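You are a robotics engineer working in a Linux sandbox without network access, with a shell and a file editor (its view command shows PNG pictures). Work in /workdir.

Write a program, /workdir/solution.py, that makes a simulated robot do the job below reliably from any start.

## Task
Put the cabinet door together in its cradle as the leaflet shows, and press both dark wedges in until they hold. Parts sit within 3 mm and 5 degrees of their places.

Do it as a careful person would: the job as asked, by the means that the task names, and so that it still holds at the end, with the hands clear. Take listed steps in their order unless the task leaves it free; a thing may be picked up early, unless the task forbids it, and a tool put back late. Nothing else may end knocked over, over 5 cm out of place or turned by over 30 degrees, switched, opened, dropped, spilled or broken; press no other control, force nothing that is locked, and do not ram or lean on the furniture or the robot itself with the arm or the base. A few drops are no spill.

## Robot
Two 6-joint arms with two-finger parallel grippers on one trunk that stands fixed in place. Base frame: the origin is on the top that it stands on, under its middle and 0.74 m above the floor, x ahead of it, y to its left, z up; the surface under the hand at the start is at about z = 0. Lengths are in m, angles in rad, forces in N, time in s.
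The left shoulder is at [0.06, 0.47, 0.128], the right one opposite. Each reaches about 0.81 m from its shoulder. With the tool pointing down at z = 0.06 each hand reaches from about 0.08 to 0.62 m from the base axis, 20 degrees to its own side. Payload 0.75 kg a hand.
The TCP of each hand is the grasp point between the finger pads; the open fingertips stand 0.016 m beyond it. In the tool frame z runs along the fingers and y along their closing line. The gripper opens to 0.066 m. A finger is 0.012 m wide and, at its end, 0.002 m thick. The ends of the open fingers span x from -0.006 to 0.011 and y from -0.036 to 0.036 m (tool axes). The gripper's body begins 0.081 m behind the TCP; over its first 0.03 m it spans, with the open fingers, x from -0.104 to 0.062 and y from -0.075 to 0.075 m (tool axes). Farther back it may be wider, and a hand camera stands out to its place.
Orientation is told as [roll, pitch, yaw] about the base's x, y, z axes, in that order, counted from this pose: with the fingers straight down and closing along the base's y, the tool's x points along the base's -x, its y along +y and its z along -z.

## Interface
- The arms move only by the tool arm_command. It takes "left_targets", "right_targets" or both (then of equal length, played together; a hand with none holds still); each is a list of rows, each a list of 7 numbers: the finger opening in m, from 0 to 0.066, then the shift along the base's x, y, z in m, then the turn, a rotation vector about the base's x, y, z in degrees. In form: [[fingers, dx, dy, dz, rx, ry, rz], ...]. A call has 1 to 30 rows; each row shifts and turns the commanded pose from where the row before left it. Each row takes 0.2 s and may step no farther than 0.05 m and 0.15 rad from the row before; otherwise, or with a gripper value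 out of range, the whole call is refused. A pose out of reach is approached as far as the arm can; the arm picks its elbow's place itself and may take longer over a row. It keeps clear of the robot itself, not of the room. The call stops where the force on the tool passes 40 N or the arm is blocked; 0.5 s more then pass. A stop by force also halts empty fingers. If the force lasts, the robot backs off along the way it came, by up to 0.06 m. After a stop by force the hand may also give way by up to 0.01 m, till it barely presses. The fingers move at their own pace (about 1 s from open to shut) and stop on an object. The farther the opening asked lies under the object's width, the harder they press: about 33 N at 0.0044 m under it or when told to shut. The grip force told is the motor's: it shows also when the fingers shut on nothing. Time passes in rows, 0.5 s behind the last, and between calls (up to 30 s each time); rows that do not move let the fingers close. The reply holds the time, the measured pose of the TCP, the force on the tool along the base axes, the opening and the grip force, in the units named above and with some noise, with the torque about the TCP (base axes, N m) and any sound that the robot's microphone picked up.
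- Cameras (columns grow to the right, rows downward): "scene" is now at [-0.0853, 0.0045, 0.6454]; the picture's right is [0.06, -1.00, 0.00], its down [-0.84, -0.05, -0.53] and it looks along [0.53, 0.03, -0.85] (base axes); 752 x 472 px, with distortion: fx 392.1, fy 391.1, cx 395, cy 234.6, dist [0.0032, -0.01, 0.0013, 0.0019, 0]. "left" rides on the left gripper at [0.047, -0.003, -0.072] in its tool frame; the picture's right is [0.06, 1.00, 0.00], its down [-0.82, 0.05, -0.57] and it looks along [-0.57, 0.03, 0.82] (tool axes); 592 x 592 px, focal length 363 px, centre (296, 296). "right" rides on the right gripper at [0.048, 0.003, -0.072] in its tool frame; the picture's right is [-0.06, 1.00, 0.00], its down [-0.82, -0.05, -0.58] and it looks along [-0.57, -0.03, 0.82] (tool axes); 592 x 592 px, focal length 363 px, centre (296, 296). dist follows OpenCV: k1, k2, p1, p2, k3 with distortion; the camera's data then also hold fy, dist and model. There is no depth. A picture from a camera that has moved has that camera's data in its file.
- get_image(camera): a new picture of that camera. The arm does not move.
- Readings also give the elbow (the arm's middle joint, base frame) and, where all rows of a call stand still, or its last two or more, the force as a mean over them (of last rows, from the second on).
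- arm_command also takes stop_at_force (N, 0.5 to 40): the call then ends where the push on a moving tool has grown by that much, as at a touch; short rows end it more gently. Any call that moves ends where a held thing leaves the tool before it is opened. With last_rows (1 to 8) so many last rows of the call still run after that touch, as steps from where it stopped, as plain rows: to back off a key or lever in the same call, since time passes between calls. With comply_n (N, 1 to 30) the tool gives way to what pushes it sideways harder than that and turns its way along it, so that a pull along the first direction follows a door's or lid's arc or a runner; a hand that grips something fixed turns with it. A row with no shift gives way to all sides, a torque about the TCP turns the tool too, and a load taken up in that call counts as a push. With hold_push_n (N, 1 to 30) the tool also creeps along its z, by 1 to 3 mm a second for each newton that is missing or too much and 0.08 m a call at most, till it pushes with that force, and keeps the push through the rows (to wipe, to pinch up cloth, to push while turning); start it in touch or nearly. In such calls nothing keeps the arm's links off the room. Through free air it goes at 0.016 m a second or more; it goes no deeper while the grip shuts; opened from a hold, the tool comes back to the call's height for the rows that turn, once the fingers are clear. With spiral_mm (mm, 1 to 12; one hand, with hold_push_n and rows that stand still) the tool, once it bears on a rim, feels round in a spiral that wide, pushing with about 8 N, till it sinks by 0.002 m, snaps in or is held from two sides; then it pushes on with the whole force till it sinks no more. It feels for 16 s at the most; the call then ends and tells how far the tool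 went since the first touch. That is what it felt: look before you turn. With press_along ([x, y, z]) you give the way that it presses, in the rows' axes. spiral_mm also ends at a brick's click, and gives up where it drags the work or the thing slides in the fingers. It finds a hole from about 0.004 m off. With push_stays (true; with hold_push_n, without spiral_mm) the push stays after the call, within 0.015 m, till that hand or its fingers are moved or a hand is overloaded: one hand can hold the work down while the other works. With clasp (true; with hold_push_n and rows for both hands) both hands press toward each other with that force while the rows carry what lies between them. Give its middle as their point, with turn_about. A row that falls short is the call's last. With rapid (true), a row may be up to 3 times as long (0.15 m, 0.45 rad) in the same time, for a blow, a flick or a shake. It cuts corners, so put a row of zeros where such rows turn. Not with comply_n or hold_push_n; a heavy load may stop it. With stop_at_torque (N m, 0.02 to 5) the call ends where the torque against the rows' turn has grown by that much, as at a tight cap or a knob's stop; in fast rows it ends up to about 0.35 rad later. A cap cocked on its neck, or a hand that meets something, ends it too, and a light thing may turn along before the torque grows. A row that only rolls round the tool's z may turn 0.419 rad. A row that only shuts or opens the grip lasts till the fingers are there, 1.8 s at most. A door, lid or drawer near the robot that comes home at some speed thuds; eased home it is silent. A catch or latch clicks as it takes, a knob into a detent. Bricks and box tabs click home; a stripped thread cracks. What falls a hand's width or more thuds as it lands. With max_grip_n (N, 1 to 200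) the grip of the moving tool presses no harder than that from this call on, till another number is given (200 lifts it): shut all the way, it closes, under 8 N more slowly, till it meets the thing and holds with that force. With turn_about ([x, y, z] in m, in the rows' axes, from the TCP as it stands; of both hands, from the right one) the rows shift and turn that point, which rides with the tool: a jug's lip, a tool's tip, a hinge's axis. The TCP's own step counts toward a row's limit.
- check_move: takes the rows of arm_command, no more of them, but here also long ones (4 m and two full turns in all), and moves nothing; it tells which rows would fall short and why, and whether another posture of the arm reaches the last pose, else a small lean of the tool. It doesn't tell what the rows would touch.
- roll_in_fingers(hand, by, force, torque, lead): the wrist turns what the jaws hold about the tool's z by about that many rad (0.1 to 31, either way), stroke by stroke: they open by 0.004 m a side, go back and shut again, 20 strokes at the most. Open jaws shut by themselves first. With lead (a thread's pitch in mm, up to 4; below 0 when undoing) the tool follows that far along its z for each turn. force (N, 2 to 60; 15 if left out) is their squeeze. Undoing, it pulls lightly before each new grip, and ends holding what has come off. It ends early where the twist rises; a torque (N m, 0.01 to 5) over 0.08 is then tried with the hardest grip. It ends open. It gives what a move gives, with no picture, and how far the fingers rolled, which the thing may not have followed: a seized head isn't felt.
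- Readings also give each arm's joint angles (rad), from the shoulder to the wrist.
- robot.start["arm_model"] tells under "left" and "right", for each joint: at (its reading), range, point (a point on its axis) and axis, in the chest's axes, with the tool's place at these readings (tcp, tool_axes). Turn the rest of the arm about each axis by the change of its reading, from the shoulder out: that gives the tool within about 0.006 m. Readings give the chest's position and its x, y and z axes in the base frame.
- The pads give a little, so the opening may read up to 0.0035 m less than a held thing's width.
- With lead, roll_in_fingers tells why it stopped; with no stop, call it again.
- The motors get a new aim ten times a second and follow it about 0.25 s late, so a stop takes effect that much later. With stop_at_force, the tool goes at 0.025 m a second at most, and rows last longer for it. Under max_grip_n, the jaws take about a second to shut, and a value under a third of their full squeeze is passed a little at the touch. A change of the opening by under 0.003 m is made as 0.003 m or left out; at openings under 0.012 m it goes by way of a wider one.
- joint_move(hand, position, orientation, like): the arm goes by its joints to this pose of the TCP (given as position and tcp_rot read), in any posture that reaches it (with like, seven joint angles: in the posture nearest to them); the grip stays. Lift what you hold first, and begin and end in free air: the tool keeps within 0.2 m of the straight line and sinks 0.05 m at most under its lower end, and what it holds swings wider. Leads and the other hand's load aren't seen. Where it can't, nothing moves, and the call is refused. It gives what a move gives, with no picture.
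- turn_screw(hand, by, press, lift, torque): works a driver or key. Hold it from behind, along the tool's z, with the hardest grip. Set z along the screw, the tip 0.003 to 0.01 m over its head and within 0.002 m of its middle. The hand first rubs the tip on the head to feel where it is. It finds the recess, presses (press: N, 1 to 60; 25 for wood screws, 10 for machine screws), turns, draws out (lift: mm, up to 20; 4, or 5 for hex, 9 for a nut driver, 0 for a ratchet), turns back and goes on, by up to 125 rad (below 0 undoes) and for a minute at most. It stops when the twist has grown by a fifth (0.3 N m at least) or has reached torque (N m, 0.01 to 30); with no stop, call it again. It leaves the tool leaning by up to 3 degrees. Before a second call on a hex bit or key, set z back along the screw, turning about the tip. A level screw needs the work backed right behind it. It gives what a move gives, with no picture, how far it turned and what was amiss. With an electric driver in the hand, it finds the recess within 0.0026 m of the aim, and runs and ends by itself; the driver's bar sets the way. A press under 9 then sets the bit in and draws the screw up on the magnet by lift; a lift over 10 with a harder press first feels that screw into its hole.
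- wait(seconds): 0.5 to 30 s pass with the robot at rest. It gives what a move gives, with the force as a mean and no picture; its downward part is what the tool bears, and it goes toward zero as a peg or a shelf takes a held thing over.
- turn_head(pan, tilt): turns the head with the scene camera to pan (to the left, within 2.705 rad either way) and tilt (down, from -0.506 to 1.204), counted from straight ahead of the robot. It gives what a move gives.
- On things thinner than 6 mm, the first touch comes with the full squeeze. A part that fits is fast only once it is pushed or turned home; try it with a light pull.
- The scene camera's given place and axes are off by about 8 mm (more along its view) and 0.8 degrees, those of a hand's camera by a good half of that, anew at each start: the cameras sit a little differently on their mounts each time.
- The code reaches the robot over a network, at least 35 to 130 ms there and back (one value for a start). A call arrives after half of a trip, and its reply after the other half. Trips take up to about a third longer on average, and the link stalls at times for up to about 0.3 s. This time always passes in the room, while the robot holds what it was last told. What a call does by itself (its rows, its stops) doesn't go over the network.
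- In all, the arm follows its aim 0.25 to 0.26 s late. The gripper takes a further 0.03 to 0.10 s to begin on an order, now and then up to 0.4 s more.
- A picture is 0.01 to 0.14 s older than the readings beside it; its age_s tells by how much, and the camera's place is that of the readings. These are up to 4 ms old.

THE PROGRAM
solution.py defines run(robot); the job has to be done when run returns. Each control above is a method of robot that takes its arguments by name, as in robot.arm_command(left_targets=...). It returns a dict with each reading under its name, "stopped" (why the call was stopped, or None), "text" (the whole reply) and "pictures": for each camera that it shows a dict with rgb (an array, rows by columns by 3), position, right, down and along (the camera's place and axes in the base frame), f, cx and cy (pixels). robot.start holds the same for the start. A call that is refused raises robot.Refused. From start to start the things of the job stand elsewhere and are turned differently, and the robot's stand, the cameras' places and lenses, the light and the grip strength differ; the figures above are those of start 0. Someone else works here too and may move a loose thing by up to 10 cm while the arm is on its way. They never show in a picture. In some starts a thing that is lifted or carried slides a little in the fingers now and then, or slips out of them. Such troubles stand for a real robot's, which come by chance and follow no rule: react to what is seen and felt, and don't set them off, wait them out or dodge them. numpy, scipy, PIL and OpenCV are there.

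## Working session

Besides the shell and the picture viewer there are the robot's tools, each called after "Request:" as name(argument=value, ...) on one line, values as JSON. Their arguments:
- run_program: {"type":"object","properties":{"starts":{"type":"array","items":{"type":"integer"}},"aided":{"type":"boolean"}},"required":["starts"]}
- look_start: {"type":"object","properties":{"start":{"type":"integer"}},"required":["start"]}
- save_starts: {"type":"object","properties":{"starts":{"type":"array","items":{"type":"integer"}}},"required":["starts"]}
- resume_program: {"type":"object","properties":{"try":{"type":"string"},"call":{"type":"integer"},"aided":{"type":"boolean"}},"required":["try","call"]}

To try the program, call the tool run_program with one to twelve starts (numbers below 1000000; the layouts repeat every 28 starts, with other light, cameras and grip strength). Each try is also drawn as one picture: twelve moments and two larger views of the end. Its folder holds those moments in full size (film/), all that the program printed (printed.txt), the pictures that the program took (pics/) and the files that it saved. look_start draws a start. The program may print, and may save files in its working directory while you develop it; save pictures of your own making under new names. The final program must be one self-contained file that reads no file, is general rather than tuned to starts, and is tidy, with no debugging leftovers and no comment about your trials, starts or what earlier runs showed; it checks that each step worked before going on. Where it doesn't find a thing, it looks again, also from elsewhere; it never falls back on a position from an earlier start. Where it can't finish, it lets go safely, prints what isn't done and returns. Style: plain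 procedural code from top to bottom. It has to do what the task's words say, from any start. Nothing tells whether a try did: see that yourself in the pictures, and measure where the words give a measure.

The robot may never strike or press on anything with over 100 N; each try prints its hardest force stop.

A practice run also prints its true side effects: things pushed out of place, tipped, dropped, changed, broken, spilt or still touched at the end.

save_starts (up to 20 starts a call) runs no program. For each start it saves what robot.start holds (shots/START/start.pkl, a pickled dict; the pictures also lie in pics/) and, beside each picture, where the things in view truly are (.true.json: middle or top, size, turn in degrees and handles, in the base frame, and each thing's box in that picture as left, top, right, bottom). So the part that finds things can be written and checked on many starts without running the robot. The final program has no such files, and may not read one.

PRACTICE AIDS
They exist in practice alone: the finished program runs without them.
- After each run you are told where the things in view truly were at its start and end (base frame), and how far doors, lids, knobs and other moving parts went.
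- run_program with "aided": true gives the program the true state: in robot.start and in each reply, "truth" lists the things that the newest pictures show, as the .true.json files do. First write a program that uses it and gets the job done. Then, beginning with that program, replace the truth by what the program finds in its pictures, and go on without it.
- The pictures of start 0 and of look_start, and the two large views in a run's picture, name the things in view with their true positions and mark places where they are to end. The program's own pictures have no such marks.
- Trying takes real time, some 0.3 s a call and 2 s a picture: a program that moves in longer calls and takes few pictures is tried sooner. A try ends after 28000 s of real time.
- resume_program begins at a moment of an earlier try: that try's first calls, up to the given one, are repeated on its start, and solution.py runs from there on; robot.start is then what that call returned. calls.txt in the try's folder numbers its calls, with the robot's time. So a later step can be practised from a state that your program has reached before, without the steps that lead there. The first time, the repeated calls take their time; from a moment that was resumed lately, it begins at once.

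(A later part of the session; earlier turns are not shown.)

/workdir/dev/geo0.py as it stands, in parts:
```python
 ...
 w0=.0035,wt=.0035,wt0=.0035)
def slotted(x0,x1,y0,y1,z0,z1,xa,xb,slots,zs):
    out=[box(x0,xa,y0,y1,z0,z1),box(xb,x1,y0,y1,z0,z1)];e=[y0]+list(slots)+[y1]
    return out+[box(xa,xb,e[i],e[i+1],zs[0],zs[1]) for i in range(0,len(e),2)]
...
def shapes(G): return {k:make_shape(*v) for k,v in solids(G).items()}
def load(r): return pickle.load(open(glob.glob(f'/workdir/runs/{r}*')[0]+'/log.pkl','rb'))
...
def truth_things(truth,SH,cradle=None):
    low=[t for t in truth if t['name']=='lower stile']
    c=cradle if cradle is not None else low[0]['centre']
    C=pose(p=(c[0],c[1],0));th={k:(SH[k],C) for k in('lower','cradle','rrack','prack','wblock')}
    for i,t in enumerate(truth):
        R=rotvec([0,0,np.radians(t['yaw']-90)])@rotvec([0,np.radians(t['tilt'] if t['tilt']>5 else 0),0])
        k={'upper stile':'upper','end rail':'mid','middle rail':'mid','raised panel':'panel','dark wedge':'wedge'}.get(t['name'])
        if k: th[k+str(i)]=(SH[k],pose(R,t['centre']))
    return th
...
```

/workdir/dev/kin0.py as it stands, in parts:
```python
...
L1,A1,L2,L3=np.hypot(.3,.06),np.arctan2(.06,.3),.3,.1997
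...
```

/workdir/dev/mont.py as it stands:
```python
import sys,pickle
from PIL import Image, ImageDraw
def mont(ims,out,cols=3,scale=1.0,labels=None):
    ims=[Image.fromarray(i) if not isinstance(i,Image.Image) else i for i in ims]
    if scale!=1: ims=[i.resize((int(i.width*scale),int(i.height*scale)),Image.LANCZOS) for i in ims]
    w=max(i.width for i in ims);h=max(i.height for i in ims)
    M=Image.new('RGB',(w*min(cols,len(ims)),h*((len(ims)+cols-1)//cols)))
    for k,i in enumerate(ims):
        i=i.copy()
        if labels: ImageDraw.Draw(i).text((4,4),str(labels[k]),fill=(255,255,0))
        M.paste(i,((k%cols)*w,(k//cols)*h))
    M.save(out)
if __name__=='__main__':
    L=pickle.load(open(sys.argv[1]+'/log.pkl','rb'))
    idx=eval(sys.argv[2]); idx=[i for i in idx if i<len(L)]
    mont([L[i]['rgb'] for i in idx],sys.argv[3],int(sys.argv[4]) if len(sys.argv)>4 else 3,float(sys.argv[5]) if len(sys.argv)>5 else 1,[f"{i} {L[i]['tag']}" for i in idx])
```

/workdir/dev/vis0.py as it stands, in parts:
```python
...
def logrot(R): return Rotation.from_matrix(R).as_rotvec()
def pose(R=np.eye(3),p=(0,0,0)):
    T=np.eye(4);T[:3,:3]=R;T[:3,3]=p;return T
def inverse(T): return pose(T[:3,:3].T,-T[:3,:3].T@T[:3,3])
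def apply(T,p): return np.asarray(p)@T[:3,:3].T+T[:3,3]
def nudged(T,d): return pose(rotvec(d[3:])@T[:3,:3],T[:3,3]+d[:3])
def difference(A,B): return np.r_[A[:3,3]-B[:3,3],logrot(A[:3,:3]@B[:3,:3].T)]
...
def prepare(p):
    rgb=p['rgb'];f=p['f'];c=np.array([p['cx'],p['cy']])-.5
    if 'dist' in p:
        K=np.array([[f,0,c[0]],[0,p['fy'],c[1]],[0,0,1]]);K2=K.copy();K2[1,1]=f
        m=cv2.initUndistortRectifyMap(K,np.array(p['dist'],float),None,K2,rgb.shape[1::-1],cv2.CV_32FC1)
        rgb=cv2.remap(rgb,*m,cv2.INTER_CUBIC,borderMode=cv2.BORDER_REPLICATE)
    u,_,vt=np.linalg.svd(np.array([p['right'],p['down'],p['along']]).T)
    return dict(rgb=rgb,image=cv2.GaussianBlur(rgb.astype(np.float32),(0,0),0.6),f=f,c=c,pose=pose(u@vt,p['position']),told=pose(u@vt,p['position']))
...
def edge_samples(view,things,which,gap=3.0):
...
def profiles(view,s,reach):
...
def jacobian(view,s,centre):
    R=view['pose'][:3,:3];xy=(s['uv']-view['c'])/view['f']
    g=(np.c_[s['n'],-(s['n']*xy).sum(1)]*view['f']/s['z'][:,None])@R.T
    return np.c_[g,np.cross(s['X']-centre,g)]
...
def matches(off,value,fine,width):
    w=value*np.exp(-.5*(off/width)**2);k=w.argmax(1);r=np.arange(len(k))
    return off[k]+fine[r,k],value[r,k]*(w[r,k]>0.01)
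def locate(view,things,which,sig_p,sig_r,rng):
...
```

```bash
cd /workdir && cp /tmp/ba1.pkl dev/ba1.pkl && python3 - <<'E'
import re
s=open('dev/geo0.py').read()
s=s.replace("def slotted(","""G.update(g=.004,gd=.009,mh=.01375,pitch=.15,cw=.036,cl=.22,ch=.036,dx=.024,dy=.19,dr=.0038,rx=.02,ry=.30,rw=.105,rl=.025,rh=.0464,rs=.075,rsl=.014,rsw=.0041,
 px=.05,py=-.33,pw=.055,pl=.075,ph=.049,psw=.008,psl=.061,wx=-.065,wy=-.31,ww=.017,wl=.045,wh=.021,body=.06,tw=.0135,tt=.00375,tc=.0019,tl=.0028,rg=.004,rgd=.009,rlen=.104,
 ug=.004,ugd=.009,umh=.01375,uo=.1743,uo0=.1685,pt=.0034,pc=.0028,pcl=.004,ptw=.0113,pbw=.028,w0=.003,wt=.0037,wt0=.0037)
def slotted(""",1)
open('dev/geo0.py','w').write(s)
E
cat > dev/cal1.py <<'E'
from geo0 import *
import json,sys
from mont import mont
SH=shapes(G);rng=np.random.default_rng(0)
CX={}
out={}
for st in (1,13,6,20):
    L=load(f'009_start{st}')  if st!=1 else pickle.load(open('/workdir/runs/009_start1/log.pkl','rb'))
    truth=json.load(open(f'/workdir/shots/{st}/pics/000_scene.true.json'))['things']
    pan=[t['centre'] for t in truth if 'panel' in t['name']]
    low=[t for t in truth if t['name']=='lower stile']
    c=low[0]['centre'] if low else np.round(np.mean(pan,0)-[.051,-.33,0],2)
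    print(st,c,[t['name'] for t in truth])
    th=list(truth_things(truth,SH,cradle=c).values());rec=[];ims=[]
    for i,p in enumerate(L):
        v=prepare(p);best=None;p0=v['pose'].copy()
        for t in range(4):
            v['pose']=p0.copy() if t==0 else nudged(p0,rng.normal(size=6)*np.r_[[.005]*3,[.03]*3])
            sc=locate(v,th,range(len(th)),.008,.05,rng)
            if best is None or sc>best[0]: best=sc,v['pose']
            if best[0]>.4: break
        sc,v['pose']=best
        s=edge_samples(v,th,range(len(th)));J=jacobian(v,s,v['pose'][:3,3]);e,w=matches(*profiles(v,s,6),1);H=J.T@(J*(w*(abs(e)<1))[:,None])
        d=difference(v['pose'],v['told']);print(i,p['cam'],round(sc,2),(d[:3]*1000).round(1),np.degrees(d[3:]).round(2))
        rec.append(dict(cam=p['cam'],sc=sc,pose=v['pose'],told=v['told'],r=p['r'],aim=p.get('aim'),H=H,tag=p['tag']))
    out[st]=rec
pickle.dump(out,open('/workdir/dev/cal1.pkl','wb'))
E
cd dev && time python3 cal1.py
```

```text
1 [0.315, 0.03, 0.035] ['upper stile', 'end rail', 'middle rail', 'end rail', 'raised panel', 'raised panel', 'dark wedge', 'dark wedge', 'lower stile', 'door leaflet']
0 scene 0.58 [ 2.6 -0.8 -0.9] [-0.   -0.74  0.33]
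1 left 0.49 [ 0.4 -5.2  7.2] [ 0.82 -0.14  1.79]
2 left 0.54 [5.1 2.1 0.9] [ 1.29  1.48 -0.69]
3 left 0.52 [-2.   3.3  5.1] [ 0.05 -0.16  2.25]
4 left 0.43 [3.7 1.  5.4] [1.37 1.15 0.52]
5 left 0.46 [3.8 2.6 5.1] [ 0.9   1.35 -0.19]
6 left 0.53 [4.1 0.7 4.1] [1.26 1.28 0.68]
7 left 0.55 [-1.9 -1.2  6.5] [0.76 0.62 1.67]
8 left 0.43 [-3.5  1.6  3.4] [0.46 0.81 1.35]
9 left 0.56 [-1.1 -1.3  6.9] [0.55 0.49 1.5 ]
10 left 0.45 [5.4 2.3 3.1] [ 0.94  1.31 -0.33]
11 left 0.47 [2.5 1.8 0.8] [ 1.31  1.06 -0.03]
12 left 0.56 [-3.3 -0.5  6.1] [0.23 0.7  1.47]
13 left 0.51 [ 3.2 -0.9  7.5] [1.27 1.05 0.88]
14 left 0.41 [ 1.5 -5.4  6.6] [ 0.96 -0.3   1.52]
15 right 0.6 [-4.4  6.6  3.8] [-0.16 -2.15  0.78]
16 right 0.49 [-0.6 -2.6  7. ] [-1.19 -1.93  0.94]
17 right 0.48 [-1.2 -2.9  2.8] [-0.76 -0.99 -0.41]
18 right 0.48 [ 0.5 -4.8  4.7] [-0.74 -0.97 -0.31]
19 right 0.54 [-4.   2.7  4.1] [-0.3  -1.78  0.51]
20 right 0.55 [-4.4  0.5  3.7] [-0.7  -1.85  0.25]
21 right 0.45 [-1.7  1.3  6.8] [-0.59 -1.63  1.87]
22 right 0.41 [-5.9 -1.9  3.5] [-0.15 -1.54  1.08]
23 right 0.59 [-3.1  3.2  4.3] [-0.54 -1.74  0.21]
24 right 0.55 [0.2 3.8 4.7] [-0.49 -2.25  0.78]
25 right 0.61 [-1.1  1.8  3.9] [-0.78 -2.14  0.14]
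26 right 0.59 [-6.  -2.   2.8] [ 0.04 -1.63  0.84]
27 right 0.54 [-0.8 -5.4  4.1] [-0.61 -1.59  1.18]
28 right 0.5 [-5.2 -1.8  3.3] [-0.26 -1.44 -0.04]
29 right 0.58 [-3.3 -6.5 -1.3] [-0.3  -2.24  1.16]
30 right 0.61 [-2.8 -6.2 -1.8] [-0.35 -2.18  1.15]
31 right 0.62 [-3.  -5.8 -1.9] [-0.36 -2.2   1.15]
32 right 0.62 [-3.2 -6.1 -1.7] [-0.34 -2.19  1.14]
33 right 0.61 [-3.2 -5.9 -1.8] [-0.32 -2.2   1.15]
34 right 0.62 [-3.2 -5.9 -1.7] [-0.36 -2.19  1.13]
35 right 0.62 [-3.2 -6.1 -1.7] [-0.36 -2.18  1.11]
13 [0.315, 0.03, 0.035] ['upper stile', 'end rail', 'middle rail', 'end rail', 'raised panel', 'raised panel', 'dark wedge', 'dark wedge', 'lower stile', 'door leaflet']
0 scene 0.6 [  8.  -11.7  -4.3] [ 0.34 -0.42  0.07]
1 left 0.51 [-2.8 -0.1 -6.2] [-1.76 -2.98 -2.29]
2 left 0.52 [-1.8 -0.9 -5.3] [-0.6  -3.23 -2.86]
3 left 0.56 [ 1.  -6.5 -2.5] [ 2.76 -1.88 -3.16]
4 left 0.44 [ 5.2 -3.2 -2.4] [ 3.3   1.18 -2.39]
5 left 0.5 [-2.8  1.1 -4. ] [ 0.57 -1.84 -4.11]
6 left 0.56 [-4.3 -3.4 -4.2] [ 0.31 -3.12 -3.  ]
7 left 0.47 [ 7.5 -3.5  0. ] [ 2.65  0.28 -3.47]
8 left 0.54 [-1.3 -1.4 -4.1] [-1.14 -3.1  -2.07]
9 left 0.5 [-3.6 -7.2 -1.6] [ 1.69 -3.3  -2.9 ]
10 left 0.43 [ 7.7 -4.8  0.3] [ 3.15  0.69 -2.93]
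11 left 0.52 [-2.5 -2.2 -5. ] [-0.41 -3.68 -2.38]
12 left 0.49 [-3.5 -1.2 -5.4] [-1.29 -3.21 -2.4 ]
13 left 0.54 [-1.8 -0.5 -4.8] [-0.68 -2.92 -2.79]
14 left 0.56 [ 7.8 -0.8 -1.8] [ 0.2  -0.16 -4.28]
15 right 0.55 [ 2.1 -6.1 17.6] [ 5.2   0.83 -0.81]
16 right 0.48 [-7.5 -0.5  6.1] [ 4.6   1.94 -0.39]
17 right 0.33 [-0.3 -2.1 15.2] [ 4.18  3.75 -0.43]
18 right 0.46 [  2.2 -13.2  11.1] [ 3.98  2.29 -0.92]
19 right 0.45 [-1.9 -9.4  1.3] [3.14 2.95 1.1 ]
20 right 0.4 [ 3.  -9.1  8.2] [3.05 3.28 0.83]
21 right 0.36 [-0.7 -2.8 13.3] [ 5.27  0.62 -0.96]
22 right 0.36 [-0.1 -4.6 10.9] [ 5.17 -0.73 -1.28]
23 right 0.37 [-5.2 -0.4  8.5] [ 4.85  1.87 -0.53]
24 right 0.44 [  1.3 -15.5  11.4] [ 4.57  0.39 -1.48]
25 right 0.36 [-4.8 -1.3 14.3] [ 4.44  2.87 -0.02]
26 right 0.46 [ -2.9 -11.8  -0.8] [ 2.35  3.44 -0.13]
27 right 0.54 [  9.8 -12.3  15. ] [ 4.77  0.59 -2.34]
28 right 0.46 [  6.8 -10.3  12.9] [ 5.26  0.7  -2.38]
29 right 0.59 [-4.7 -6.4  9.4] [ 3.51  2.96 -1.34]
30 right 0.58 [-4.4 -6.6  9.3] [ 3.53  2.93 -1.36]
31 right 0.59 [-4.4 -6.5  9.7] [ 3.49  2.99 -1.35]
32 right 0.6 [-4.5 -6.7  9.6] [ 3.51  2.98 -1.31]
33 right 0.59 [-4.5 -6.6  9.8] [ 3.5   2.95 -1.36]
34 right 0.59 [-4.4 -6.6  9.3] [ 3.53  2.94 -1.28]
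35 right 0.59 [-4.6 -6.5  9.5] [ 3.51  2.92 -1.36]
6 [0.265, -0.02, 0.035] ['upper stile', 'end rail', 'middle rail', 'end rail', 'raised panel', 'raised panel', 'dark wedge', 'dark wedge', 'lower stile', 'door leaflet']
0 scene 0.61 [  6.5   0.4 -10.5] [-0.45  0.39 -0.04]
1 left 0.4 [3.7 2.4 6.5] [-0.78 -0.4   0.17]
2 left 0.36 [0.2 5.2 3.1] [-1.76  1.24 -1.12]
3 left 0.51 [-2.7  3.   6.3] [-1.61 -0.96  0.12]
4 left 0.39 [0.2 5.5 4.2] [-2.33  1.   -0.6 ]
5 left 0.37 [1.  6.7 3.4] [-1.69  1.5  -1.19]
6 left 0.51 [4.2 4.  2.1] [-1.35  1.29 -0.89]
7 left 0.57 [-0.9  3.   9.6] [-2.33  0.   -0.57]
8 left 0.49 [3.5 1.6 2. ] [-1.01  0.86 -1.07]
9 left 0.39 [2.5 2.4 2.9] [-0.08  1.25 -0.8 ]
10 left 0.53 [4.4 2.9 2.1] [-0.81  1.89 -1.07]
11 left 0.39 [3.5 0.9 1.9] [-0.47  1.48 -0.66]
12 left 0.48 [2.5 4.9 0.5] [-2.15  0.51 -0.65]
13 left 0.47 [-1.   4.9  3.3] [-2.1  -1.11  0.42]
14 left 0.48 [5.1 2.7 0.7] [-1.14  1.56 -1.09]
15 right 0.51 [  1.9 -12.1   6.2] [1.2  1.29 1.13]
16 right 0.56 [ -0.8 -10.1   5.3] [1.62 0.23 1.15]
17 right 0.5 [ 1.2 -0.5  3.5] [-0.34  2.38 -0.13]
18 right 0.38 [ 8.9 -7.8  5.2] [ 2.13 -0.16  0.69]
19 right 0.4 [-0.  -0.7  2. ] [0.1  2.52 0.08]
20 right 0.44 [  5.3 -11.    0.8] [ 2.21 -1.13  0.29]
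21 right 0.39 [12.6 -8.1 10.6] [0.66 2.34 1.54]
22 right 0.53 [ 3.8 -1.   5.7] [0.49 2.26 0.89]
23 right 0.51 [  2.6 -12.2   3.9] [1.72 0.11 1.16]
24 right 0.39 [-5.3 -2.5  4.7] [1.47 0.34 1.12]
25 right 0.42 [  8.4 -15.    7.2] [2.09 1.31 1.3 ]
26 right 0.53 [  4.2 -13.1   8.4] [1.35 2.07 1.2 ]
27 right 0.4 [ 6.1 -3.3  7.3] [0.64 2.08 1.11]
28 right 0.54 [ 0.1 -1.   5.9] [0.49 1.92 0.13]
29 right 0.5 [ 4.8 -5.3 10.5] [0.49 1.61 0.29]
30 right 0.5 [ 5.2 -4.4 10.5] [0.66 1.49 0.29]
31 right 0.49 [ 5.5 -4.4 10.9] [0.65 1.53 0.25]
32 right 0.49 [ 5.1 -4.2 10.8] [0.64 1.51 0.3 ]
33 right 0.48 [ 5.2 -4.5 10.8] [0.7  1.48 0.3 ]
34 right 0.49 [ 5.3 -4.3 10.6] [0.66 1.49 0.28]
35 right 0.49 [ 5.5 -4.6 10.7] [0.66 1.52 0.27]
20 [0.265, 0.03, 0.035] ['upper stile', 'end rail', 'middle rail', 'end rail', 'raised panel', 'raised panel', 'dark wedge', 'dark wedge', 'lower stile', 'door leaflet']
0 scene 0.57 [ 1.3 -8.6 -9.9] [ 0.21  0.15 -0.85]
1 left 0.49 [ 3.2  1.1 -1.2] [-0.39  3.05  1.08]
2 left 0.55 [ 2.2 -2.1  2.2] [-2.49  2.82  0.64]
3 left 0.56 [8.7 3.7 4.4] [0.75 3.05 0.96]
4 left 0.48 [ 4.9  5.3 -6.6] [0.2  3.39 1.87]
5 left 0.45 [ 1.   4.6 -4.2] [-0.75  3.36  1.58]
6 left 0.51 [3.6 4.8 0.1] [0.47 3.02 2.82]
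7 left 0.48 [ 2.7  2.6 -3. ] [-1.48  3.73  1.43]
8 left 0.5 [ 5.6 10.5  3.9] [-0.6   3.98 -0.76]
9 left 0.55 [5.9 0.1 1.2] [-1.15  2.61  1.6 ]
10 left 0.63 [ 6.2 12.8  5.8] [0.51 4.05 0.02]
11 left 0.45 [10.1  9.2  4. ] [-1.14  2.87 -0.6 ]
12 left 0.52 [ 4.5 13.3  5.1] [-2.1   2.88 -1.12]
13 left 0.52 [-1.1  3.6  3.6] [-3.11  1.19 -1.93]
14 left 0.5 [1.3 7.6 3. ] [-2.88  3.3  -1.06]
15 right 0.5 [-9.2  0.6  1.9] [ 1.34 -1.89  1.28]
16 right 0.4 [-0.6 -2.4 11.6] [-0.82 -3.03  0.5 ]
17 right 0.51 [-2.5 -2.4  5.6] [ 0.4  -2.    1.91]
18 right 0.42 [-4.6 12.4  7.6] [ 0.34 -2.17  2.02]
19 right 0.42 [-9.  -1.4  2.2] [ 0.41 -2.71 -0.62]
20 right 0.52 [-7.8 -0.6  3.5] [ 0.69 -2.09  1.93]
21 right 0.39 [-11.8   5.3   3.3] [ 1.59 -1.85  1.06]
22 right 0.49 [-9.4  8.4  6. ] [ 1.01 -2.76  0.63]
23 right 0.42 [-6.7  3.6  6.9] [ 0.6  -2.45 -1.04]
24 right 0.35 [-4.1  6.9 11.6] [-0.   -2.52  2.01]
25 right 0.41 [-10.8   7.    5.2] [ 1.37 -2.2   0.69]
26 right 0.46 [-9.7 -2.2  2.7] [-0.56 -2.52 -1.39]
27 right 0.53 [-3.6 -1.7  4.3] [ 0.75 -2.03  1.81]
28 right 0.42 [-11.4   9.3   8.5] [-0.65 -1.61  2.85]
29 right 0.61 [-4.3 -3.8 -0.6] [ 0.68 -2.88  0.78]
30 right 0.61 [-4.4 -4.1 -0.7] [ 0.69 -2.89  0.72]
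31 right 0.62 [-4.4 -3.7 -0.3] [ 0.67 -2.87  0.77]
32 right 0.62 [-4.4 -3.7 -0.8] [ 0.7  -2.87  0.79]
33 right 0.61 [-4.1 -3.5 -0.4] [ 0.65 -2.84  0.77]
34 right 0.61 [-4.3 -3.7 -0.7] [ 0.67 -2.83  0.75]
35 right 0.61 [-4.2 -3.8 -0.7] [ 0.66 -2.86  0.75]
real	1m3.516s
user	1m45.160s
sys	0m1.149s
```

```bash
cd /workdir/dev && cat > cal2.py <<'E'
from vis0 import *
import pickle
from scipy.optimize import least_squares
out=pickle.load(open('cal1.pkl','rb'))
SIGN={'left':-1,'right':1};L2,L3=.3,.1997
rv=rotvec
def chain(h,q,ex=np.zeros(4)):
    s=SIGN[h];p=np.array([.06,-s*.47,.128]);ax=[];R=np.eye(3)
    ax.append((p,np.array([0,0,s*1.])));R=rv([0,0,s*q[0]]);ax.append((p,R[:,1]));R=R@rv([0,q[1],0]);p=p+R@[.06+ex[0],0,.3+ex[1]]
    ax.append((p,R[:,1]));R=R@rv([0,q[2],0]);e=p;p=p+R@[0,0,L2+ex[2]]
    ax.append((p,s*R[:,2]));R=R@rv([0,0,s*q[3]]);ax.append((p,R[:,1]));R=R@rv([0,q[4],0]);ax.append((p,s*R[:,2]));R=R@rv([0,0,s*q[5]])
    T=pose(R,p+R@[0,0,L3+ex[3]])
    ms=[(1,.8,ax[1][0]+.65*(e-ax[1][0])),(2,.32,e+.35*(p-e)),(3,.41,e+.85*(p-e)),(4,.12,p+.045*R[:,2]),(5,.65,apply(T,[0.0,0,-.105]))]
    tau=np.array([sum(m*np.cross(c-ax[j][0],[0,0,-9.81])@ax[j][1] for k,m,c in ms if k>=j) for j in range(6)])
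    return T,tau
def tcp(r,h): return pose(Rotation.from_euler('xyz',r[h+'_tcp_rot']).as_matrix()@np.diag([-1,1,-1.]),r[h+'_position'])
def q6(r,h): return np.delete(r[h+'_joint angles'],2)
if __name__=='__main__':
  for mode in ('off','off+comp','off+comp+lash','off+lash','all'):
    print(mode)
    for st,rec in out.items():
      for h in SIGN:
        R=[x for x in rec if x['cam']==h][:15]
        M=inverse(tcp(R[0]['r'],h))@R[0]['told']
        def res(x,raw=False):
            o=[]
            for a in R:
                q=q6(a['r'],h);T0,tau=chain(h,q)
                dq=x[:6].copy()
                if 'comp' in mode or mode=='all': dq+=x[12:18]*tau
                if 'lash' in mode or mode=='all': dq+=x[18:24]*np.tanh(tau/.03)
                T=chain(h,q+dq)[0]@inverse(T0)@tcp(a['r'],h)@nudged(M,x[6:12])
                if mode=='all': T=nudged(pose(p=(.06,-SIGN[h]*.47,0)),x[24:30])@pose(p=(-.06,SIGN[h]*.47,0))@T
                d=difference(T,a['pose']);o.append(d if raw else d/np.r_[[.0005]*3,[.002]*3])
            if raw: return np.array(o)
            return np.r_[np.ravel(o),x/np.r_[[.03]*6,[.004]*3,[.01]*3,[.005,.005,.005,.03,.03,.03],[.01]*6,[.003]*3,[.01]*3]]
        x=least_squares(res,np.zeros(30),loss='soft_l1').x;r=res(x,True)
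        print(st,h[0],'rms mm %.2f deg %.2f'%(np.sqrt((r[:,:3]**2).sum(1).mean())*1000,np.degrees(np.sqrt((r[:,3:]**2).sum(1).mean()))),end=' ')
        if mode!='off': print('off',np.degrees(x[:6]).round(1),'mnt',(x[6:9]*1000).round(1),np.degrees(x[9:12]).round(1),'comp',np.degrees(x[13:18]).round(2),'lash',np.degrees(x[19:24]).round(2),(x[24:27]*1000).round(1) if mode=='all' else '',np.degrees(x[27:30]).round(1) if mode=='all' else '')
        else: print()
E
time python3 cal2.py
```

```text
off
1 l rms mm 0.97 deg 0.14 
1 r rms mm 2.53 deg 0.46 
13 l rms mm 1.59 deg 0.19 
13 r rms mm 3.11 deg 0.33 
6 l rms mm 1.20 deg 0.25 
6 r rms mm 2.30 deg 0.50 
20 l rms mm 4.12 deg 0.45 
20 r rms mm 4.03 deg 0.76 
off+comp
1 l rms mm 0.96 deg 0.13 off [ 0.1  0.5 -0.7 -0.7  1.   1.5] mnt [-2.3 -2.1 -5.3] [ 0.3 -0.3 -0.1] comp [-0.02  0.01  0.17 -0.03  0.  ] lash [0. 0. 0. 0. 0.]  
1 r rms mm 2.32 deg 0.34 off [ 0.8 -0.6 -0.4 -1.5 -1.4 -1. ] mnt [ 6.1  2.1 -4.9] [-0.1 -0.1 -0.1] comp [ 0.06  0.32 -1.28 -0.23  0.  ] lash [0. 0. 0. 0. 0.]  
13 l rms mm 1.59 deg 0.18 off [ 0.1  0.6 -0.4 -0.5  0.7 -4. ] mnt [-1.6  1.4  3.2] [0.4 0.2 0.2] comp [-0.02 -0.05  0.23  0.32  0.  ] lash [0. 0. 0. 0. 0.]  
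13 r rms mm 2.56 deg 0.41 off [-1.7 -1.2  2.7  4.8 -0.6 -0.9] mnt [ 1.3  3.2 -6.2] [ 0.1  0.2 -0.1] comp [ 0.01 -0.54 -0.29 -0.37  0.  ] lash [0. 0. 0. 0. 0.]  
6 l rms mm 1.16 deg 0.21 off [-0.6 -0.4  0.7  1.7 -0.4 -1. ] mnt [ 4.5  2.3 -1.7] [0.3 0.2 0. ] comp [-0.02 -0.14  0.57  0.68  0.  ] lash [0. 0. 0. 0. 0.]  
6 r rms mm 2.28 deg 0.49 off [-1.4  0.3  0.   2.4  1.1 -1.4] mnt [-3.3 -1.7 -6.4] [ 0.7  0.  -0.1] comp [-0.07 -0.07  0.33  0.73  0.  ] lash [0. 0. 0. 0. 0.]  
20 l rms mm 3.43 deg 0.52 off [-1.8  1.6 -1.3  2.7  2.6  0.2] mnt [-3.   3.3 -4.8] [-0.8  0.2 -0.1] comp [-0.13  0.14  0.19 -0.99  0.  ] lash [0. 0. 0. 0. 0.]  
20 r rms mm 3.67 deg 0.65 off [ 1.4 -1.6 -0.3 -1.1 -2.5 -0.4] mnt [ 7.1  1.9 -5.2] [-0.4 -0.  -0.1] comp [ 0.19  0.36 -0.52  0.02  0.  ] lash [0. 0. 0. 0. 0.]  
off+comp+lash
1 l rms mm 0.96 deg 0.13 off [ 0.1  0.4 -0.6 -0.7  1.   1.5] mnt [-2.3 -2.1 -5.3] [ 0.3 -0.3 -0.1] comp [-0.02 -0.    0.17  0.21  0.  ] lash [ 0.05 -0.06 -0.   -0.05  0.  ]  
1 r rms mm 2.24 deg 0.31 off [ 0.8 -0.6 -0.1 -1.5 -1.4 -1. ] mnt [ 5.8  2.2 -5. ] [-0.2 -0.1 -0.1] comp [ 0.08  0.25 -2.16  0.11 -0.  ] lash [-0.08 -0.01  0.31 -0.11  0.  ]  
13 l rms mm 1.59 deg 0.18 off [ 0.1  0.6 -0.4 -0.5  0.7 -4. ] mnt [-1.5  1.4  3.2] [0.4 0.2 0.2] comp [-0.02 -0.04  0.36  0.59  0.  ] lash [ 0.06 -0.05 -0.03 -0.05  0.  ]  
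13 r rms mm 2.55 deg 0.42 off [-1.7 -1.1  2.5  4.8 -0.6 -1. ] mnt [ 1.4  3.2 -6.2] [ 0.2  0.2 -0.1] comp [ 0.02 -0.52  0.18 -0.43 -0.  ] lash [-0.1   0.16 -0.21  0.01  0.  ]  
6 l rms mm 1.15 deg 0.22 off [-0.6 -0.4  0.7  1.7 -0.4 -1. ] mnt [ 4.5  2.3 -1.7] [0.3 0.2 0. ] comp [-0.02 -0.14  0.53  0.61  0.  ] lash [-0.04  0.07  0.02  0.02  0.  ]  
6 r rms mm 2.22 deg 0.49 off [-1.4  0.2  0.2  2.4  1.2 -1.5] mnt [-3.3 -1.5 -6.4] [ 0.6  0.  -0.1] comp [-0.07 -0.14  0.92 -0.67 -0.  ] lash [ 0.03  0.03 -0.27  0.33  0.  ]  
20 l rms mm 3.42 deg 0.53 off [-1.8  1.6 -1.3  2.7  2.6  0.2] mnt [-3.   3.3 -4.8] [-0.8  0.2 -0.1] comp [-0.13  0.15  0.32 -0.99 -0.  ] lash [-0.01 -0.12 -0.05 -0.    0.  ]  
20 r rms mm 3.87 deg 0.56 off [ 1.5 -1.6 -0.8 -1.2 -2.5 -0.4] mnt [ 7.1  1.8 -5.1] [-0.5  0.  -0.1] comp [ 0.2   0.54 -1.19 -2.45 -0.  ] lash [-0.13 -0.09  0.29  0.47  0.  ]  
off+lash
1 l rms mm 0.99 deg 0.13 off [ 0.1  0.4 -0.6 -0.7  1.   1.5] mnt [-2.4 -2.1 -5.4] [ 0.3 -0.3 -0.1] comp [ 0. -0. -0. -0. -0.] lash [ 0.04 -0.06  0.04 -0.01  0.  ]  
1 r rms mm 2.65 deg 0.43 off [ 0.7 -0.5  0.5 -1.3 -1.4 -1. ] mnt [ 6.9  2.1 -4.7] [-0.2  0.1 -0.1] comp [-0. -0. -0. -0. -0.] lash [ 0.18  0.06 -0.18  0.06  0.  ]  
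13 l rms mm 1.61 deg 0.19 off [ 0.2  0.5 -0.6 -0.5  0.7 -4. ] mnt [-1.7  1.4  3.2] [0.4 0.1 0.2] comp [0. 0. 0. 0. 0.] lash [ 0.05 -0.06  0.04  0.02  0.  ]  
13 r rms mm 3.06 deg 0.33 off [-1.7 -1.   0.6  4.8 -0.6 -0.9] mnt [ 1.5  3.  -6.2] [ 0.1  0.3 -0.1] comp [ 0.  0. -0.  0. -0.] lash [-0.1   0.07 -0.07 -0.13  0.  ]  
6 l rms mm 1.19 deg 0.24 off [-0.6 -0.4  0.3  1.6 -0.4 -1. ] mnt [ 4.4  2.4 -1.8] [0.3 0.2 0. ] comp [ 0. -0.  0. -0.  0.] lash [-0.05  0.03  0.1   0.06  0.  ]  
6 r rms mm 2.32 deg 0.48 off [-1.4 -0.1 -0.1  2.4  1.1 -1.4] mnt [-3.3 -1.6 -6.3] [ 0.6 -0.1 -0.1] comp [ 0. -0. -0. -0.  0.] lash [-0.01 -0.01  0.02  0.17  0.  ]  
20 l rms mm 3.99 deg 0.44 off [-1.7  1.2 -0.7  2.7  2.4  0.3] mnt [-2.7  2.  -4.4] [-0.9  0.2 -0.1] comp [ 0. -0.  0. -0. -0.] lash [-0.3  -0.07 -0.01 -0.14  0.  ]  
20 r rms mm 4.25 deg 0.68 off [ 1.5 -0.5  0.7 -1.1 -2.5 -0.4] mnt [ 8.5  1.6 -5.5] [-0.5 -0.1 -0.1] comp [ 0. -0. -0. -0.  0.] lash [-0.05  0.07 -0.07  0.19  0.  ]  
all
1 l rms mm 0.64 deg 0.11 off [ 0.2  0.  -0.5 -0.7  1.   1.7] mnt [-2.1 -2.  -6.4] [ 0.3 -0.3 -0.1] comp [-0.   -0.01 -0.29 -0.08  0.  ] lash [ 0.   -0.05  0.01 -0.02  0.  ] [ 0.4  0.8 -0.7] [ 0.2  0.2 -0. ]
1 r rms mm 0.71 deg 0.11 off [ 0.2  0.4  0.4 -1.  -1.2 -1.3] mnt [ 6.   2.7 -4.6] [ 0.1  0.1 -0.1] comp [-0.01 -0.   -0.02  0.    0.  ] lash [-0.03  0.05 -0.05  0.03  0.  ] [-1.   0.9  0.1] [ 0.  -0.7  0. ]
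13 l rms mm 0.71 deg 0.13 off [ 0.2 -0.  -0.5 -0.6  0.6 -4. ] mnt [-3.   1.9  4.1] [0.4 0.2 0.2] comp [0.01 0.07 0.23 0.23 0.  ] lash [-0.   -0.05 -0.03 -0.02  0.  ] [ 0.5 -0.2  2.6] [ 0.1  0.3 -0. ]
13 r rms mm 0.71 deg 0.15 off [-1.3 -0.2 -0.2  4.4 -0.5 -0.7] mnt [ 1.4  4.1 -4.5] [-0.1  0.3 -0.1] comp [-0.02 -0.1  -0.21  0.04  0.  ] lash [-0.02 -0.03  0.07  0.01 -0.  ] [-6.  -3.6 -1.3] [ 0.2  0.5 -0.1]
6 l rms mm 0.76 deg 0.15 off [-0.4 -0.1  0.3  1.5 -0.4 -0.9] mnt [ 4.   2.3 -1.2] [0.4 0.3 0. ] comp [-0.02 -0.13  0.6   0.71 -0.  ] lash [-0.01  0.03  0.01  0.   -0.  ] [-1.2  1.   0. ] [-0.2  0.1  0. ]
6 r rms mm 0.78 deg 0.13 off [-0.7 -0.5  0.2  2.   1.1 -1. ] mnt [-3.7 -1.4 -6. ] [ 0.3  0.1 -0.1] comp [ 0.02 -0.07  0.54  0.03  0.  ] lash [-0.05  0.02 -0.07  0.09 -0.  ] [ 2.4 -0.5 -0.4] [ 0.2  0.3 -0.1]
20 l rms mm 0.47 deg 0.13 off [-0.7  0.   0.   2.6  2.3  1. ] mnt [-3.8  3.7 -2.8] [-0.5  0.2 -0.1] comp [ 0.02  0.04  0.16 -0.66  0.  ] lash [-0.04  0.   -0.01  0.08  0.  ] [8.2 1.6 1.2] [-0.2  0.   0.1]
20 r rms mm 0.76 deg 0.13 off [ 0.1  0.5  0.2 -0.4 -2.5 -1.6] mnt [ 7.3  0.9 -5.4] [-0.   0.  -0.2] comp [0.01 0.01 0.19 0.11 0.  ] lash [ 0.05  0.02 -0.05 -0.01 -0.  ] [-6.2  0.7  1.4] [-0.1 -0.7  0. ]
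real	5m22.874s
user	5m22.885s
sys	0m0.076s
```

```bash
cd /workdir/dev && cat > /tmp/t.py <<'E'
import sys;sys.path.insert(0,'/workdir/dev')
from cal2 import *
rec=out[1]
L=pickle.load(open('/workdir/runs/009_start1/log.pkl','rb'))
print({k:v for k,v in L[3].items() if k not in('rgb','r')}); print(L[3]['r'])
print({k:v for k,v in L[0].items() if k not in('rgb','r')})
for a in rec[1:8]+rec[15:22]:
    h=a['cam'];q=q6(a['r'],h);T,tau=chain(h,q);d=difference(T,tcp(a['r'],h))
    print(h,(d*1000).round(1),'err',((q-a['aim'])*1000).round(0),'tau',tau.round(2),(q/(2*np.pi/4096)%1).round(1))
for st in out:
  for h in SIGN:
    a=[x for x in out[st] if x['cam']==h][0];M=inverse(tcp(a['r'],h))@a['told'];print(st,h,(M[:3,3]*1000).round(1),M[:3,2].round(3))
E
python3 /tmp/t.py; cat ../runs/009_start1/calls.txt | head -20
```

```text
{'position': array([0.2417, 0.041 , 0.4184]), 'right': array([-0.4421, -0.8504, -0.2854]), 'down': array([-0.8929,  0.4475,  0.0497]), 'along': array([ 0.0854,  0.2767, -0.9571]), 'f': 363.4, 'cx': 296.0, 'cy': 296.0, 'age_s': 0.078, 'cam': 'left', 'tag': 'cal', 'truth': None, 'aim': array([ 1.3892,  0.2096,  1.03  , -0.6138,  1.6874, -2.5198])}
{'stopped': None, 'clock': 15.2, 'left_position': [0.2512, 0.0625, 0.3365], 'left_tcp_rot': [-0.372, 0.513, 2.423], 'left_contact_force': [-0.4, 3.5, -1.9], 'left_torque': [-0.02, 0.05, 0.03], 'left_width': 0.066, 'left_grip_force': 0.0, 'left_joint angles': [1.388, 0.215, 0.0, 1.049, -0.609, 1.686, -2.508], 'left_elbow': [0.082, 0.3501, 0.408], 'right_position': [0.2661, -0.4695, 0.3553], 'right_tcp_rot': [0.002, -0.124, 0.0], 'right_contact_force': [1.0, 0.4, 1.2], 'right_torque': [0.0, 0.02, -0.03], 'right_width': 0.066, 'right_grip_force': 0.1, 'right_joint angles': [0.0, -0.487, 0.0, 1.6, 0.002, 1.904, 0.0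], 'right_elbow': [-0.0281, -0.4699, 0.4209], 'chest position': [-0.0, -0.0, 0.1281], 'chest axes': [[1.0, 0.0, 0.0], [0.0, 1.0, 0.0], [0.0, 0.0, 1.0]], 'head pan, tilt': [0.0, 1.0]}
{'position': array([-0.0848, -0.0001,  0.6459]), 'right': array([-0.0008, -1.    ,  0.    ]), 'down': array([-0.8419,  0.0006, -0.5396]), 'along': array([ 0.5396, -0.0004, -0.8419]), 'f': 364.1, 'cx': 395.0, 'cy': 234.6, 'fy': 363.2, 'dist': array([ 0.0032, -0.01  ,  0.0013,  0.0019,  0.    ]), 'model': 'radial', 'age_s': 0.086, 'cam': 'scene', 'tag': 'parked', 'truth': None}
left [ 0.3 -0.   0.1  1.6  1.  -0.2] err [-5.  8. 12.  3.  2.  4.] tau [ 0.    3.18  3.31  0.07 -0.18  0.  ] [0.2 0.6 0.8 0.9 0.1 0.3]
left [ 0.4  0.2  0.2 -2.  -0.7  0.1] err [  5.   4.  -1. -14.  -0.  -9.] tau [ 0.    3.29  3.25 -0.57 -0.19 -0.  ] [0.  0.8 0.5 0.3 0.4 0.6]
left [-0.4 -0.5  0.3 -2.1 -0.3 -3.1] err [-1.  5. 19.  5. -1. 12.] tau [0.   5.97 3.54 0.36 0.14 0.  ] [0.8 0.2 0.8 1.  0.1 0. ]
left [ 0.6  0.1  0.5  0.2 -0.7 -0.8] err [-0.  9.  1. -7.  1. -6.] tau [ 0.    0.63  3.32 -0.48 -0.02 -0.  ] [0.  0.4 0.7 0.9 0.1 1. ]
left [ 0.4 -0.1  0.3 -0.3  0.1  0.2] err [ -4.   9.  -4. -16.   5.   5.] tau [ 0.    0.38  3.54 -0.6  -0.12 -0.  ] [0.2 0.3 0.2 0.9 0.9 1. ]
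left [ 0.3 -0.  -0.1 -0.5 -0.3 -0.5] err [  6.   0.  19.  -1.  -2. -11.] tau [ 0.    1.14  3.43 -0.46 -0.01 -0.  ] [0.4 0.6 0.5 0.1 0.1 0.7]
left [ 0.4 -0.3 -0.3  0.2  1.7  0. ] err [-7.  8. 12.  4.  3.  8.] tau [ 0.    4.58  3.5  -0.02  0.01 -0.  ] [0.1 0.9 0.6 0.9 0.3 0.5]
right [ 0.4  0.2  0.5  2.2 -1.1  1.2] err [-2.  2. 21. -6. -1. -7.] tau [ 0.    4.89  3.79 -0.25  0.27 -0.  ] [0.1 0.9 0.8 0.8 0.1 0.4]
right [ 0.4 -0.1  0.7 -0.4 -2.6 -0.6] err [ 1.  9. -1.  3.  7. -1.] tau [0.   0.45 3.84 0.   0.46 0.  ] [0.1 0.3 0.5 0.7 0.8 0.2]
right [ 0.3 -0.2  0.4  0.5 -0.5  0.3] err [  7.   3.  -1. -11.  -2.  -7.] tau [ 0.    0.73  3.27 -0.59 -0.18 -0.  ] [0.2 0.3 0.9 0.6 0.6 0.2]
right [ 0.3 -0.3  0.3 -0.4 -1.4  0.2] err [  2.   4.  17.   0.   4. -11.] tau [ 0.   -0.58  3.45 -0.57  0.15 -0.  ] [0.2 1.  0.4 0.1 0.9 0.9]
right [ 0.4 -0.2 -0.2  1.9  2.4  0.4] err [-6.  1. 18.  2. -1.  6.] tau [ 0.    3.1   3.48 -0.44 -0.12 -0.  ] [0.1 0.5 0.8 0.3 0.1 1. ]
right [ 0.4 -0.2  0.   1.9  0.5  0.6] err [ -6.   4.   0. -12.   3.   8.] tau [ 0.    3.68  3.38 -0.55 -0.19 -0.  ] [0.7 0.5 0.3 0.5 0.3 0.2]
right [ 0.5  0.4  0.3  0.8 -1.8  1.2] err [-2.  8. 15.  4. -1. 10.] tau [ 0.    5.92  3.59  0.29  0.02 -0.  ] [0.3 0.4 0.4 0.2 0.6 0.6]
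1 left [ 48.3  -2.4 -70.6] [-0.575  0.033  0.818]
1 right [ 47.5   3.1 -71.5] [-0.575 -0.035  0.817]
13 left [ 47.9  -2.7 -70.8] [-0.572  0.034  0.82 ]
13 right [ 47.5   2.7 -71.2] [-0.573 -0.034  0.819]
6 left [ 46.   -3.1 -71.2] [-0.574  0.034  0.818]
6 right [ 48.4   3.  -70.7] [-0.573 -0.035  0.819]
20 left [ 47.9  -2.2 -70.7] [-0.573  0.035  0.819]
20 right [ 47.3   2.8 -71.6] [-0.574 -0.034  0.818]
1 1.4 s arm_command
2 2.6 s arm_command
3 4.6 s joint_move
4 6.3 s joint_move
5 7.5 s turn_head
6 7.5 s get_image
7 9.3 s joint_move
8 9.3 s get_image
9 11.8 s joint_move
10 11.8 s get_image
11 15.2 s joint_move
12 15.2 s get_image
13 18.2 s joint_move
14 18.3 s get_image
15 19.6 s joint_move
16 19.7 s get_image
17 21.1 s joint_move
18 21.2 s get_image
19 23.5 s joint_move
20 23.6 s get_image
```

```bash
cd /workdir/dev && cat > /tmp/t.py <<'E'
import sys;sys.path.insert(0,'/workdir/dev')
from cal2 import *
for st in (1,13):
  for h in SIGN:
    R=[x for x in out[st] if x['cam']==h]
    Ms=[inverse(chain(h,q6(a['r'],h))[0])@a['told'] for a in R];D=np.array([difference(M,Ms[0]) for M in Ms])
    print(st,h,'fk',(D.std(0)*1000).round(2),np.mean([M[:3,3] for M in Ms],0).round(4))
    Ms=[inverse(tcp(a['r'],h))@a['told'] for a in R];D=np.array([difference(M,Ms[0]) for M in Ms])
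    print(st,h,'tcp',(D.std(0)*1000).round(2))
    D=np.array([difference(chain(h,q6(a['r'],h))[0],tcp(a['r'],h)) for a in R]);print('   fk-tcp',(D.mean(0)*1000).round(2),(D.std(0)*1000).round(2))
# idle arm noise
R=[x for x in out[1] if x['cam']=='left']
print(np.array([a['r']['right_joint angles'] for a in R]).std(0),np.array([a['r']['right_position'] for a in R]).std(0),np.array([a['r']['right_tcp_rot'] for a in R]).std(0))
print(np.array([a['r']['right_joint angles'] for a in R])[:5])
E
python3 /tmp/t.py
```

```text
1 left fk [0.99 1.11 0.62 1.52 1.36 0.96] [ 0.0479 -0.0026 -0.0715]
1 left tcp [0.84 0.83 0.59 1.31 1.41 0.8 ]
   fk-tcp [ 0.28 -0.12  0.16  0.   -0.13 -0.93] [0.26 0.23 0.24 1.44 0.91 1.06]
1 right fk [0.31 0.33 0.32 1.4  1.7  1.12] [ 0.0475  0.0029 -0.0713]
1 right tcp [0.22 0.26 0.23 1.42 1.26 0.8 ]
   fk-tcp [ 0.35  0.15  0.2   0.35 -0.7   0.65] [0.2  0.26 0.35 1.4  1.11 1.21]
13 left fk [0.54 0.85 0.63 1.21 1.4  1.32] [ 0.0473 -0.0025 -0.0711]
13 left tcp [0.55 0.6  0.41 1.45 1.22 1.08]
   fk-tcp [ 0.35 -0.18  0.08 -0.06 -0.9  -0.7 ] [0.2  0.18 0.34 1.35 0.83 1.24]
13 right fk [0.35 0.34 0.36 1.32 1.11 1.82] [ 0.0477  0.003  -0.0716]
13 right tcp [0.15 0.16 0.2  1.27 0.91 1.75]
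   fk-tcp [ 0.35  0.17  0.08 -0.12 -0.28  0.39] [0.25 0.18 0.3  1.28 1.11 1.07]
[0.0008 0.0009 0.     0.0015 0.0004 0.     0.001 ] [0.0003 0.0001 0.0002] [0.0005 0.0007 0.    ]
[[ 0.    -0.487  0.     1.599  0.002  1.904  0.   ]
 [ 0.    -0.487  0.     1.6    0.002  1.904  0.   ]
 [ 0.    -0.487  0.     1.6    0.002  1.904  0.   ]
 [ 0.    -0.487  0.     1.602  0.003  1.904  0.   ]
 [ 0.    -0.489  0.     1.602  0.003  1.904  0.   ]]
```

```bash
cd /workdir/dev && cat > /tmp/t.py <<'E'
import sys;sys.path.insert(0,'/workdir/dev')
from cal2 import *
for st in (1,):
  for h in SIGN:
    R=[x for x in out[st] if x['cam']==h]
    for a in R:
        M=inverse(tcp(a['r'],h))@a['told'];M2=inverse(chain(h,q6(a['r'],h))[0])@a['told']
        print(h,(M[:3,3]*1000).round(1),(logrot(M[:3,:3])*1000).round(1),(logrot(M2[:3,:3])*1000).round(1),a['r']['chest position'])
E
python3 /tmp/t.py
```

```text
left [ 48.3  -2.4 -70.6] [-490.7 -462.9 1462.1] [-492.3 -464.2 1461.5] [-0.0, -0.0, 0.1281]
left [ 47.1  -1.8 -72.6] [-488.4 -460.4 1460.5] [-490.4 -460.7 1459.3] [-0.0, -0.0, 0.1281]
left [ 46.3  -3.8 -71.4] [-490.6 -458.6 1462.7] [-490.3 -461.9 1460.3] [-0.0, -0.0, 0.1281]
left [ 47.9  -1.6 -72. ] [-488.  -461.4 1461.5] [-487.8 -461.6 1460.5] [-0.0, -0.0, 0.1281]
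left [ 47.3  -1.6 -72.2] [-488.2 -461.7 1459.9] [-488.5 -461.4 1460.1] [-0.0, -0.0, 0.1281]
left [ 46.8  -1.9 -72.2] [-489.6 -461.4 1461. ] [-490.1 -461.5 1460.4] [-0.0, -0.0, 0.1281]
left [ 48.6  -3.1 -71.1] [-491.2 -464.  1460.4] [-492.5 -462.7 1461. ] [-0.0, -0.0, 0.1281]
left [ 48.   -4.  -71.9] [-491.4 -462.2 1461.7] [-493.2 -461.  1459.4] [-0.0, -0.0, 0.1281]
left [ 48.8  -2.9 -71.5] [-490.2 -463.4 1460.5] [-491.  -465.  1458.7] [-0.0, -0.0, 0.1281]
left [ 47.1  -1.8 -72.4] [-486.7 -460.8 1459.6] [-489.1 -461.6 1459.2] [-0.0, -0.0, 0.1281]
left [ 46.5  -3.  -72.2] [-491.3 -459.9 1460.4] [-492.9 -460.2 1458.9] [-0.0, -0.0, 0.1281]
left [ 48.9  -3.6 -71.2] [-490.3 -462.8 1461.5] [-491.2 -462.6 1460.7] [-0.0, -0.0, 0.1281]
left [ 48.4  -2.1 -71.9] [-487.  -462.7 1461.5] [-487.5 -464.2 1458. ] [-0.0, -0.0, 0.1281]
left [ 48.4  -1.8 -71. ] [-490.7 -462.1 1460.5] [-491.8 -462.5 1458.9] [-0.0, -0.0, 0.1281]
right [ 47.5   3.1 -71.5] [-469.7 -499.4 1575.7] [-469.7 -502.2 1576.8] [-0.0, -0.0, 0.1281]
right [ 47.4   3.1 -71.4] [-469.8 -495.  1575.5] [-471.7 -497.3 1575.8] [-0.0, -0.0, 0.1281]
right [ 47.4   2.8 -71.7] [-471.4 -498.2 1578. ] [-472.  -498.6 1578.4] [-0.0, -0.0, 0.1281]
right [ 47.5   3.1 -71.6] [-471.9 -497.2 1575.6] [-471.8 -498.2 1576.8] [-0.0, -0.0, 0.1281]
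right [ 46.8   3.2 -71.5] [-469.3 -500.9 1576.7] [-472.  -502.7 1575.8] [-0.0, -0.0, 0.1281]
right [ 47.3   2.8 -71.3] [-469.3 -497.1 1576.8] [-470.3 -499.1 1576.9] [-0.0, -0.0, 0.1281]
right [ 47.6   2.9 -72. ] [-469.  -496.2 1575. ] [-471.5 -496.2 1575.6] [-0.0, -0.0, 0.1281]
right [ 47.3   3.2 -71.8] [-468.  -498.1 1575.9] [-470.4 -499.  1578.8] [-0.0, -0.0, 0.1281]
right [ 47.4   3.2 -71.7] [-468.9 -499.6 1574.6] [-469.9 -499.9 1577.8] [-0.0, -0.0, 0.1281]
right [ 48.    3.  -71.3] [-470.7 -497.2 1577.4] [-471.8 -500.4 1576.9] [-0.0, -0.0, 0.1281]
right [ 47.4   2.6 -71.6] [-468.9 -496.7 1576.9] [-469.7 -499.6 1576.6] [-0.0, -0.0, 0.1281]
right [ 47.5   3.  -71.5] [-468.5 -498.9 1575.6] [-468.5 -497.  1574.9] [-0.0, -0.0, 0.1281]
right [ 47.2   2.8 -71.5] [-468.5 -497.1 1575.8] [-469.  -496.7 1577.5] [-0.0, -0.0, 0.1281]
right [ 47.3   2.6 -71.1] [-469.9 -498.  1575.6] [-469.9 -500.8 1576.1] [-0.0, -0.0, 0.1281]
right [ 47.3   2.3 -70.8] [-465.8 -497.6 1575.9] [-467.  -498.3 1578.5] [-0.0, -0.0, 0.1281]
right [ 47.2   3.  -71.5] [-466.  -498.2 1575.4] [-467.2 -499.6 1576.2] [-0.0, -0.0, 0.1281]
right [ 47.6   2.9 -71.5] [-468.  -498.6 1575.9] [-468.7 -499.8 1575.2] [-0.0, -0.0, 0.1281]
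right [ 47.2   3.1 -71.6] [-464.9 -498.3 1575.9] [-466.8 -499.8 1576.6] [-0.0, -0.0, 0.1281]
right [ 47.6   2.5 -71.4] [-467.8 -498.  1575.4] [-466.9 -497.4 1575.6] [-0.0, -0.0, 0.1281]
right [ 47.3   2.4 -71.6] [-467.6 -497.9 1575.2] [-467.1 -497.5 1577.3] [-0.0, -0.0, 0.1281]
right [ 47.4   2.6 -71.4] [-466.5 -497.7 1575.9] [-467.4 -498.8 1575.5] [-0.0, -0.0, 0.1281]
```

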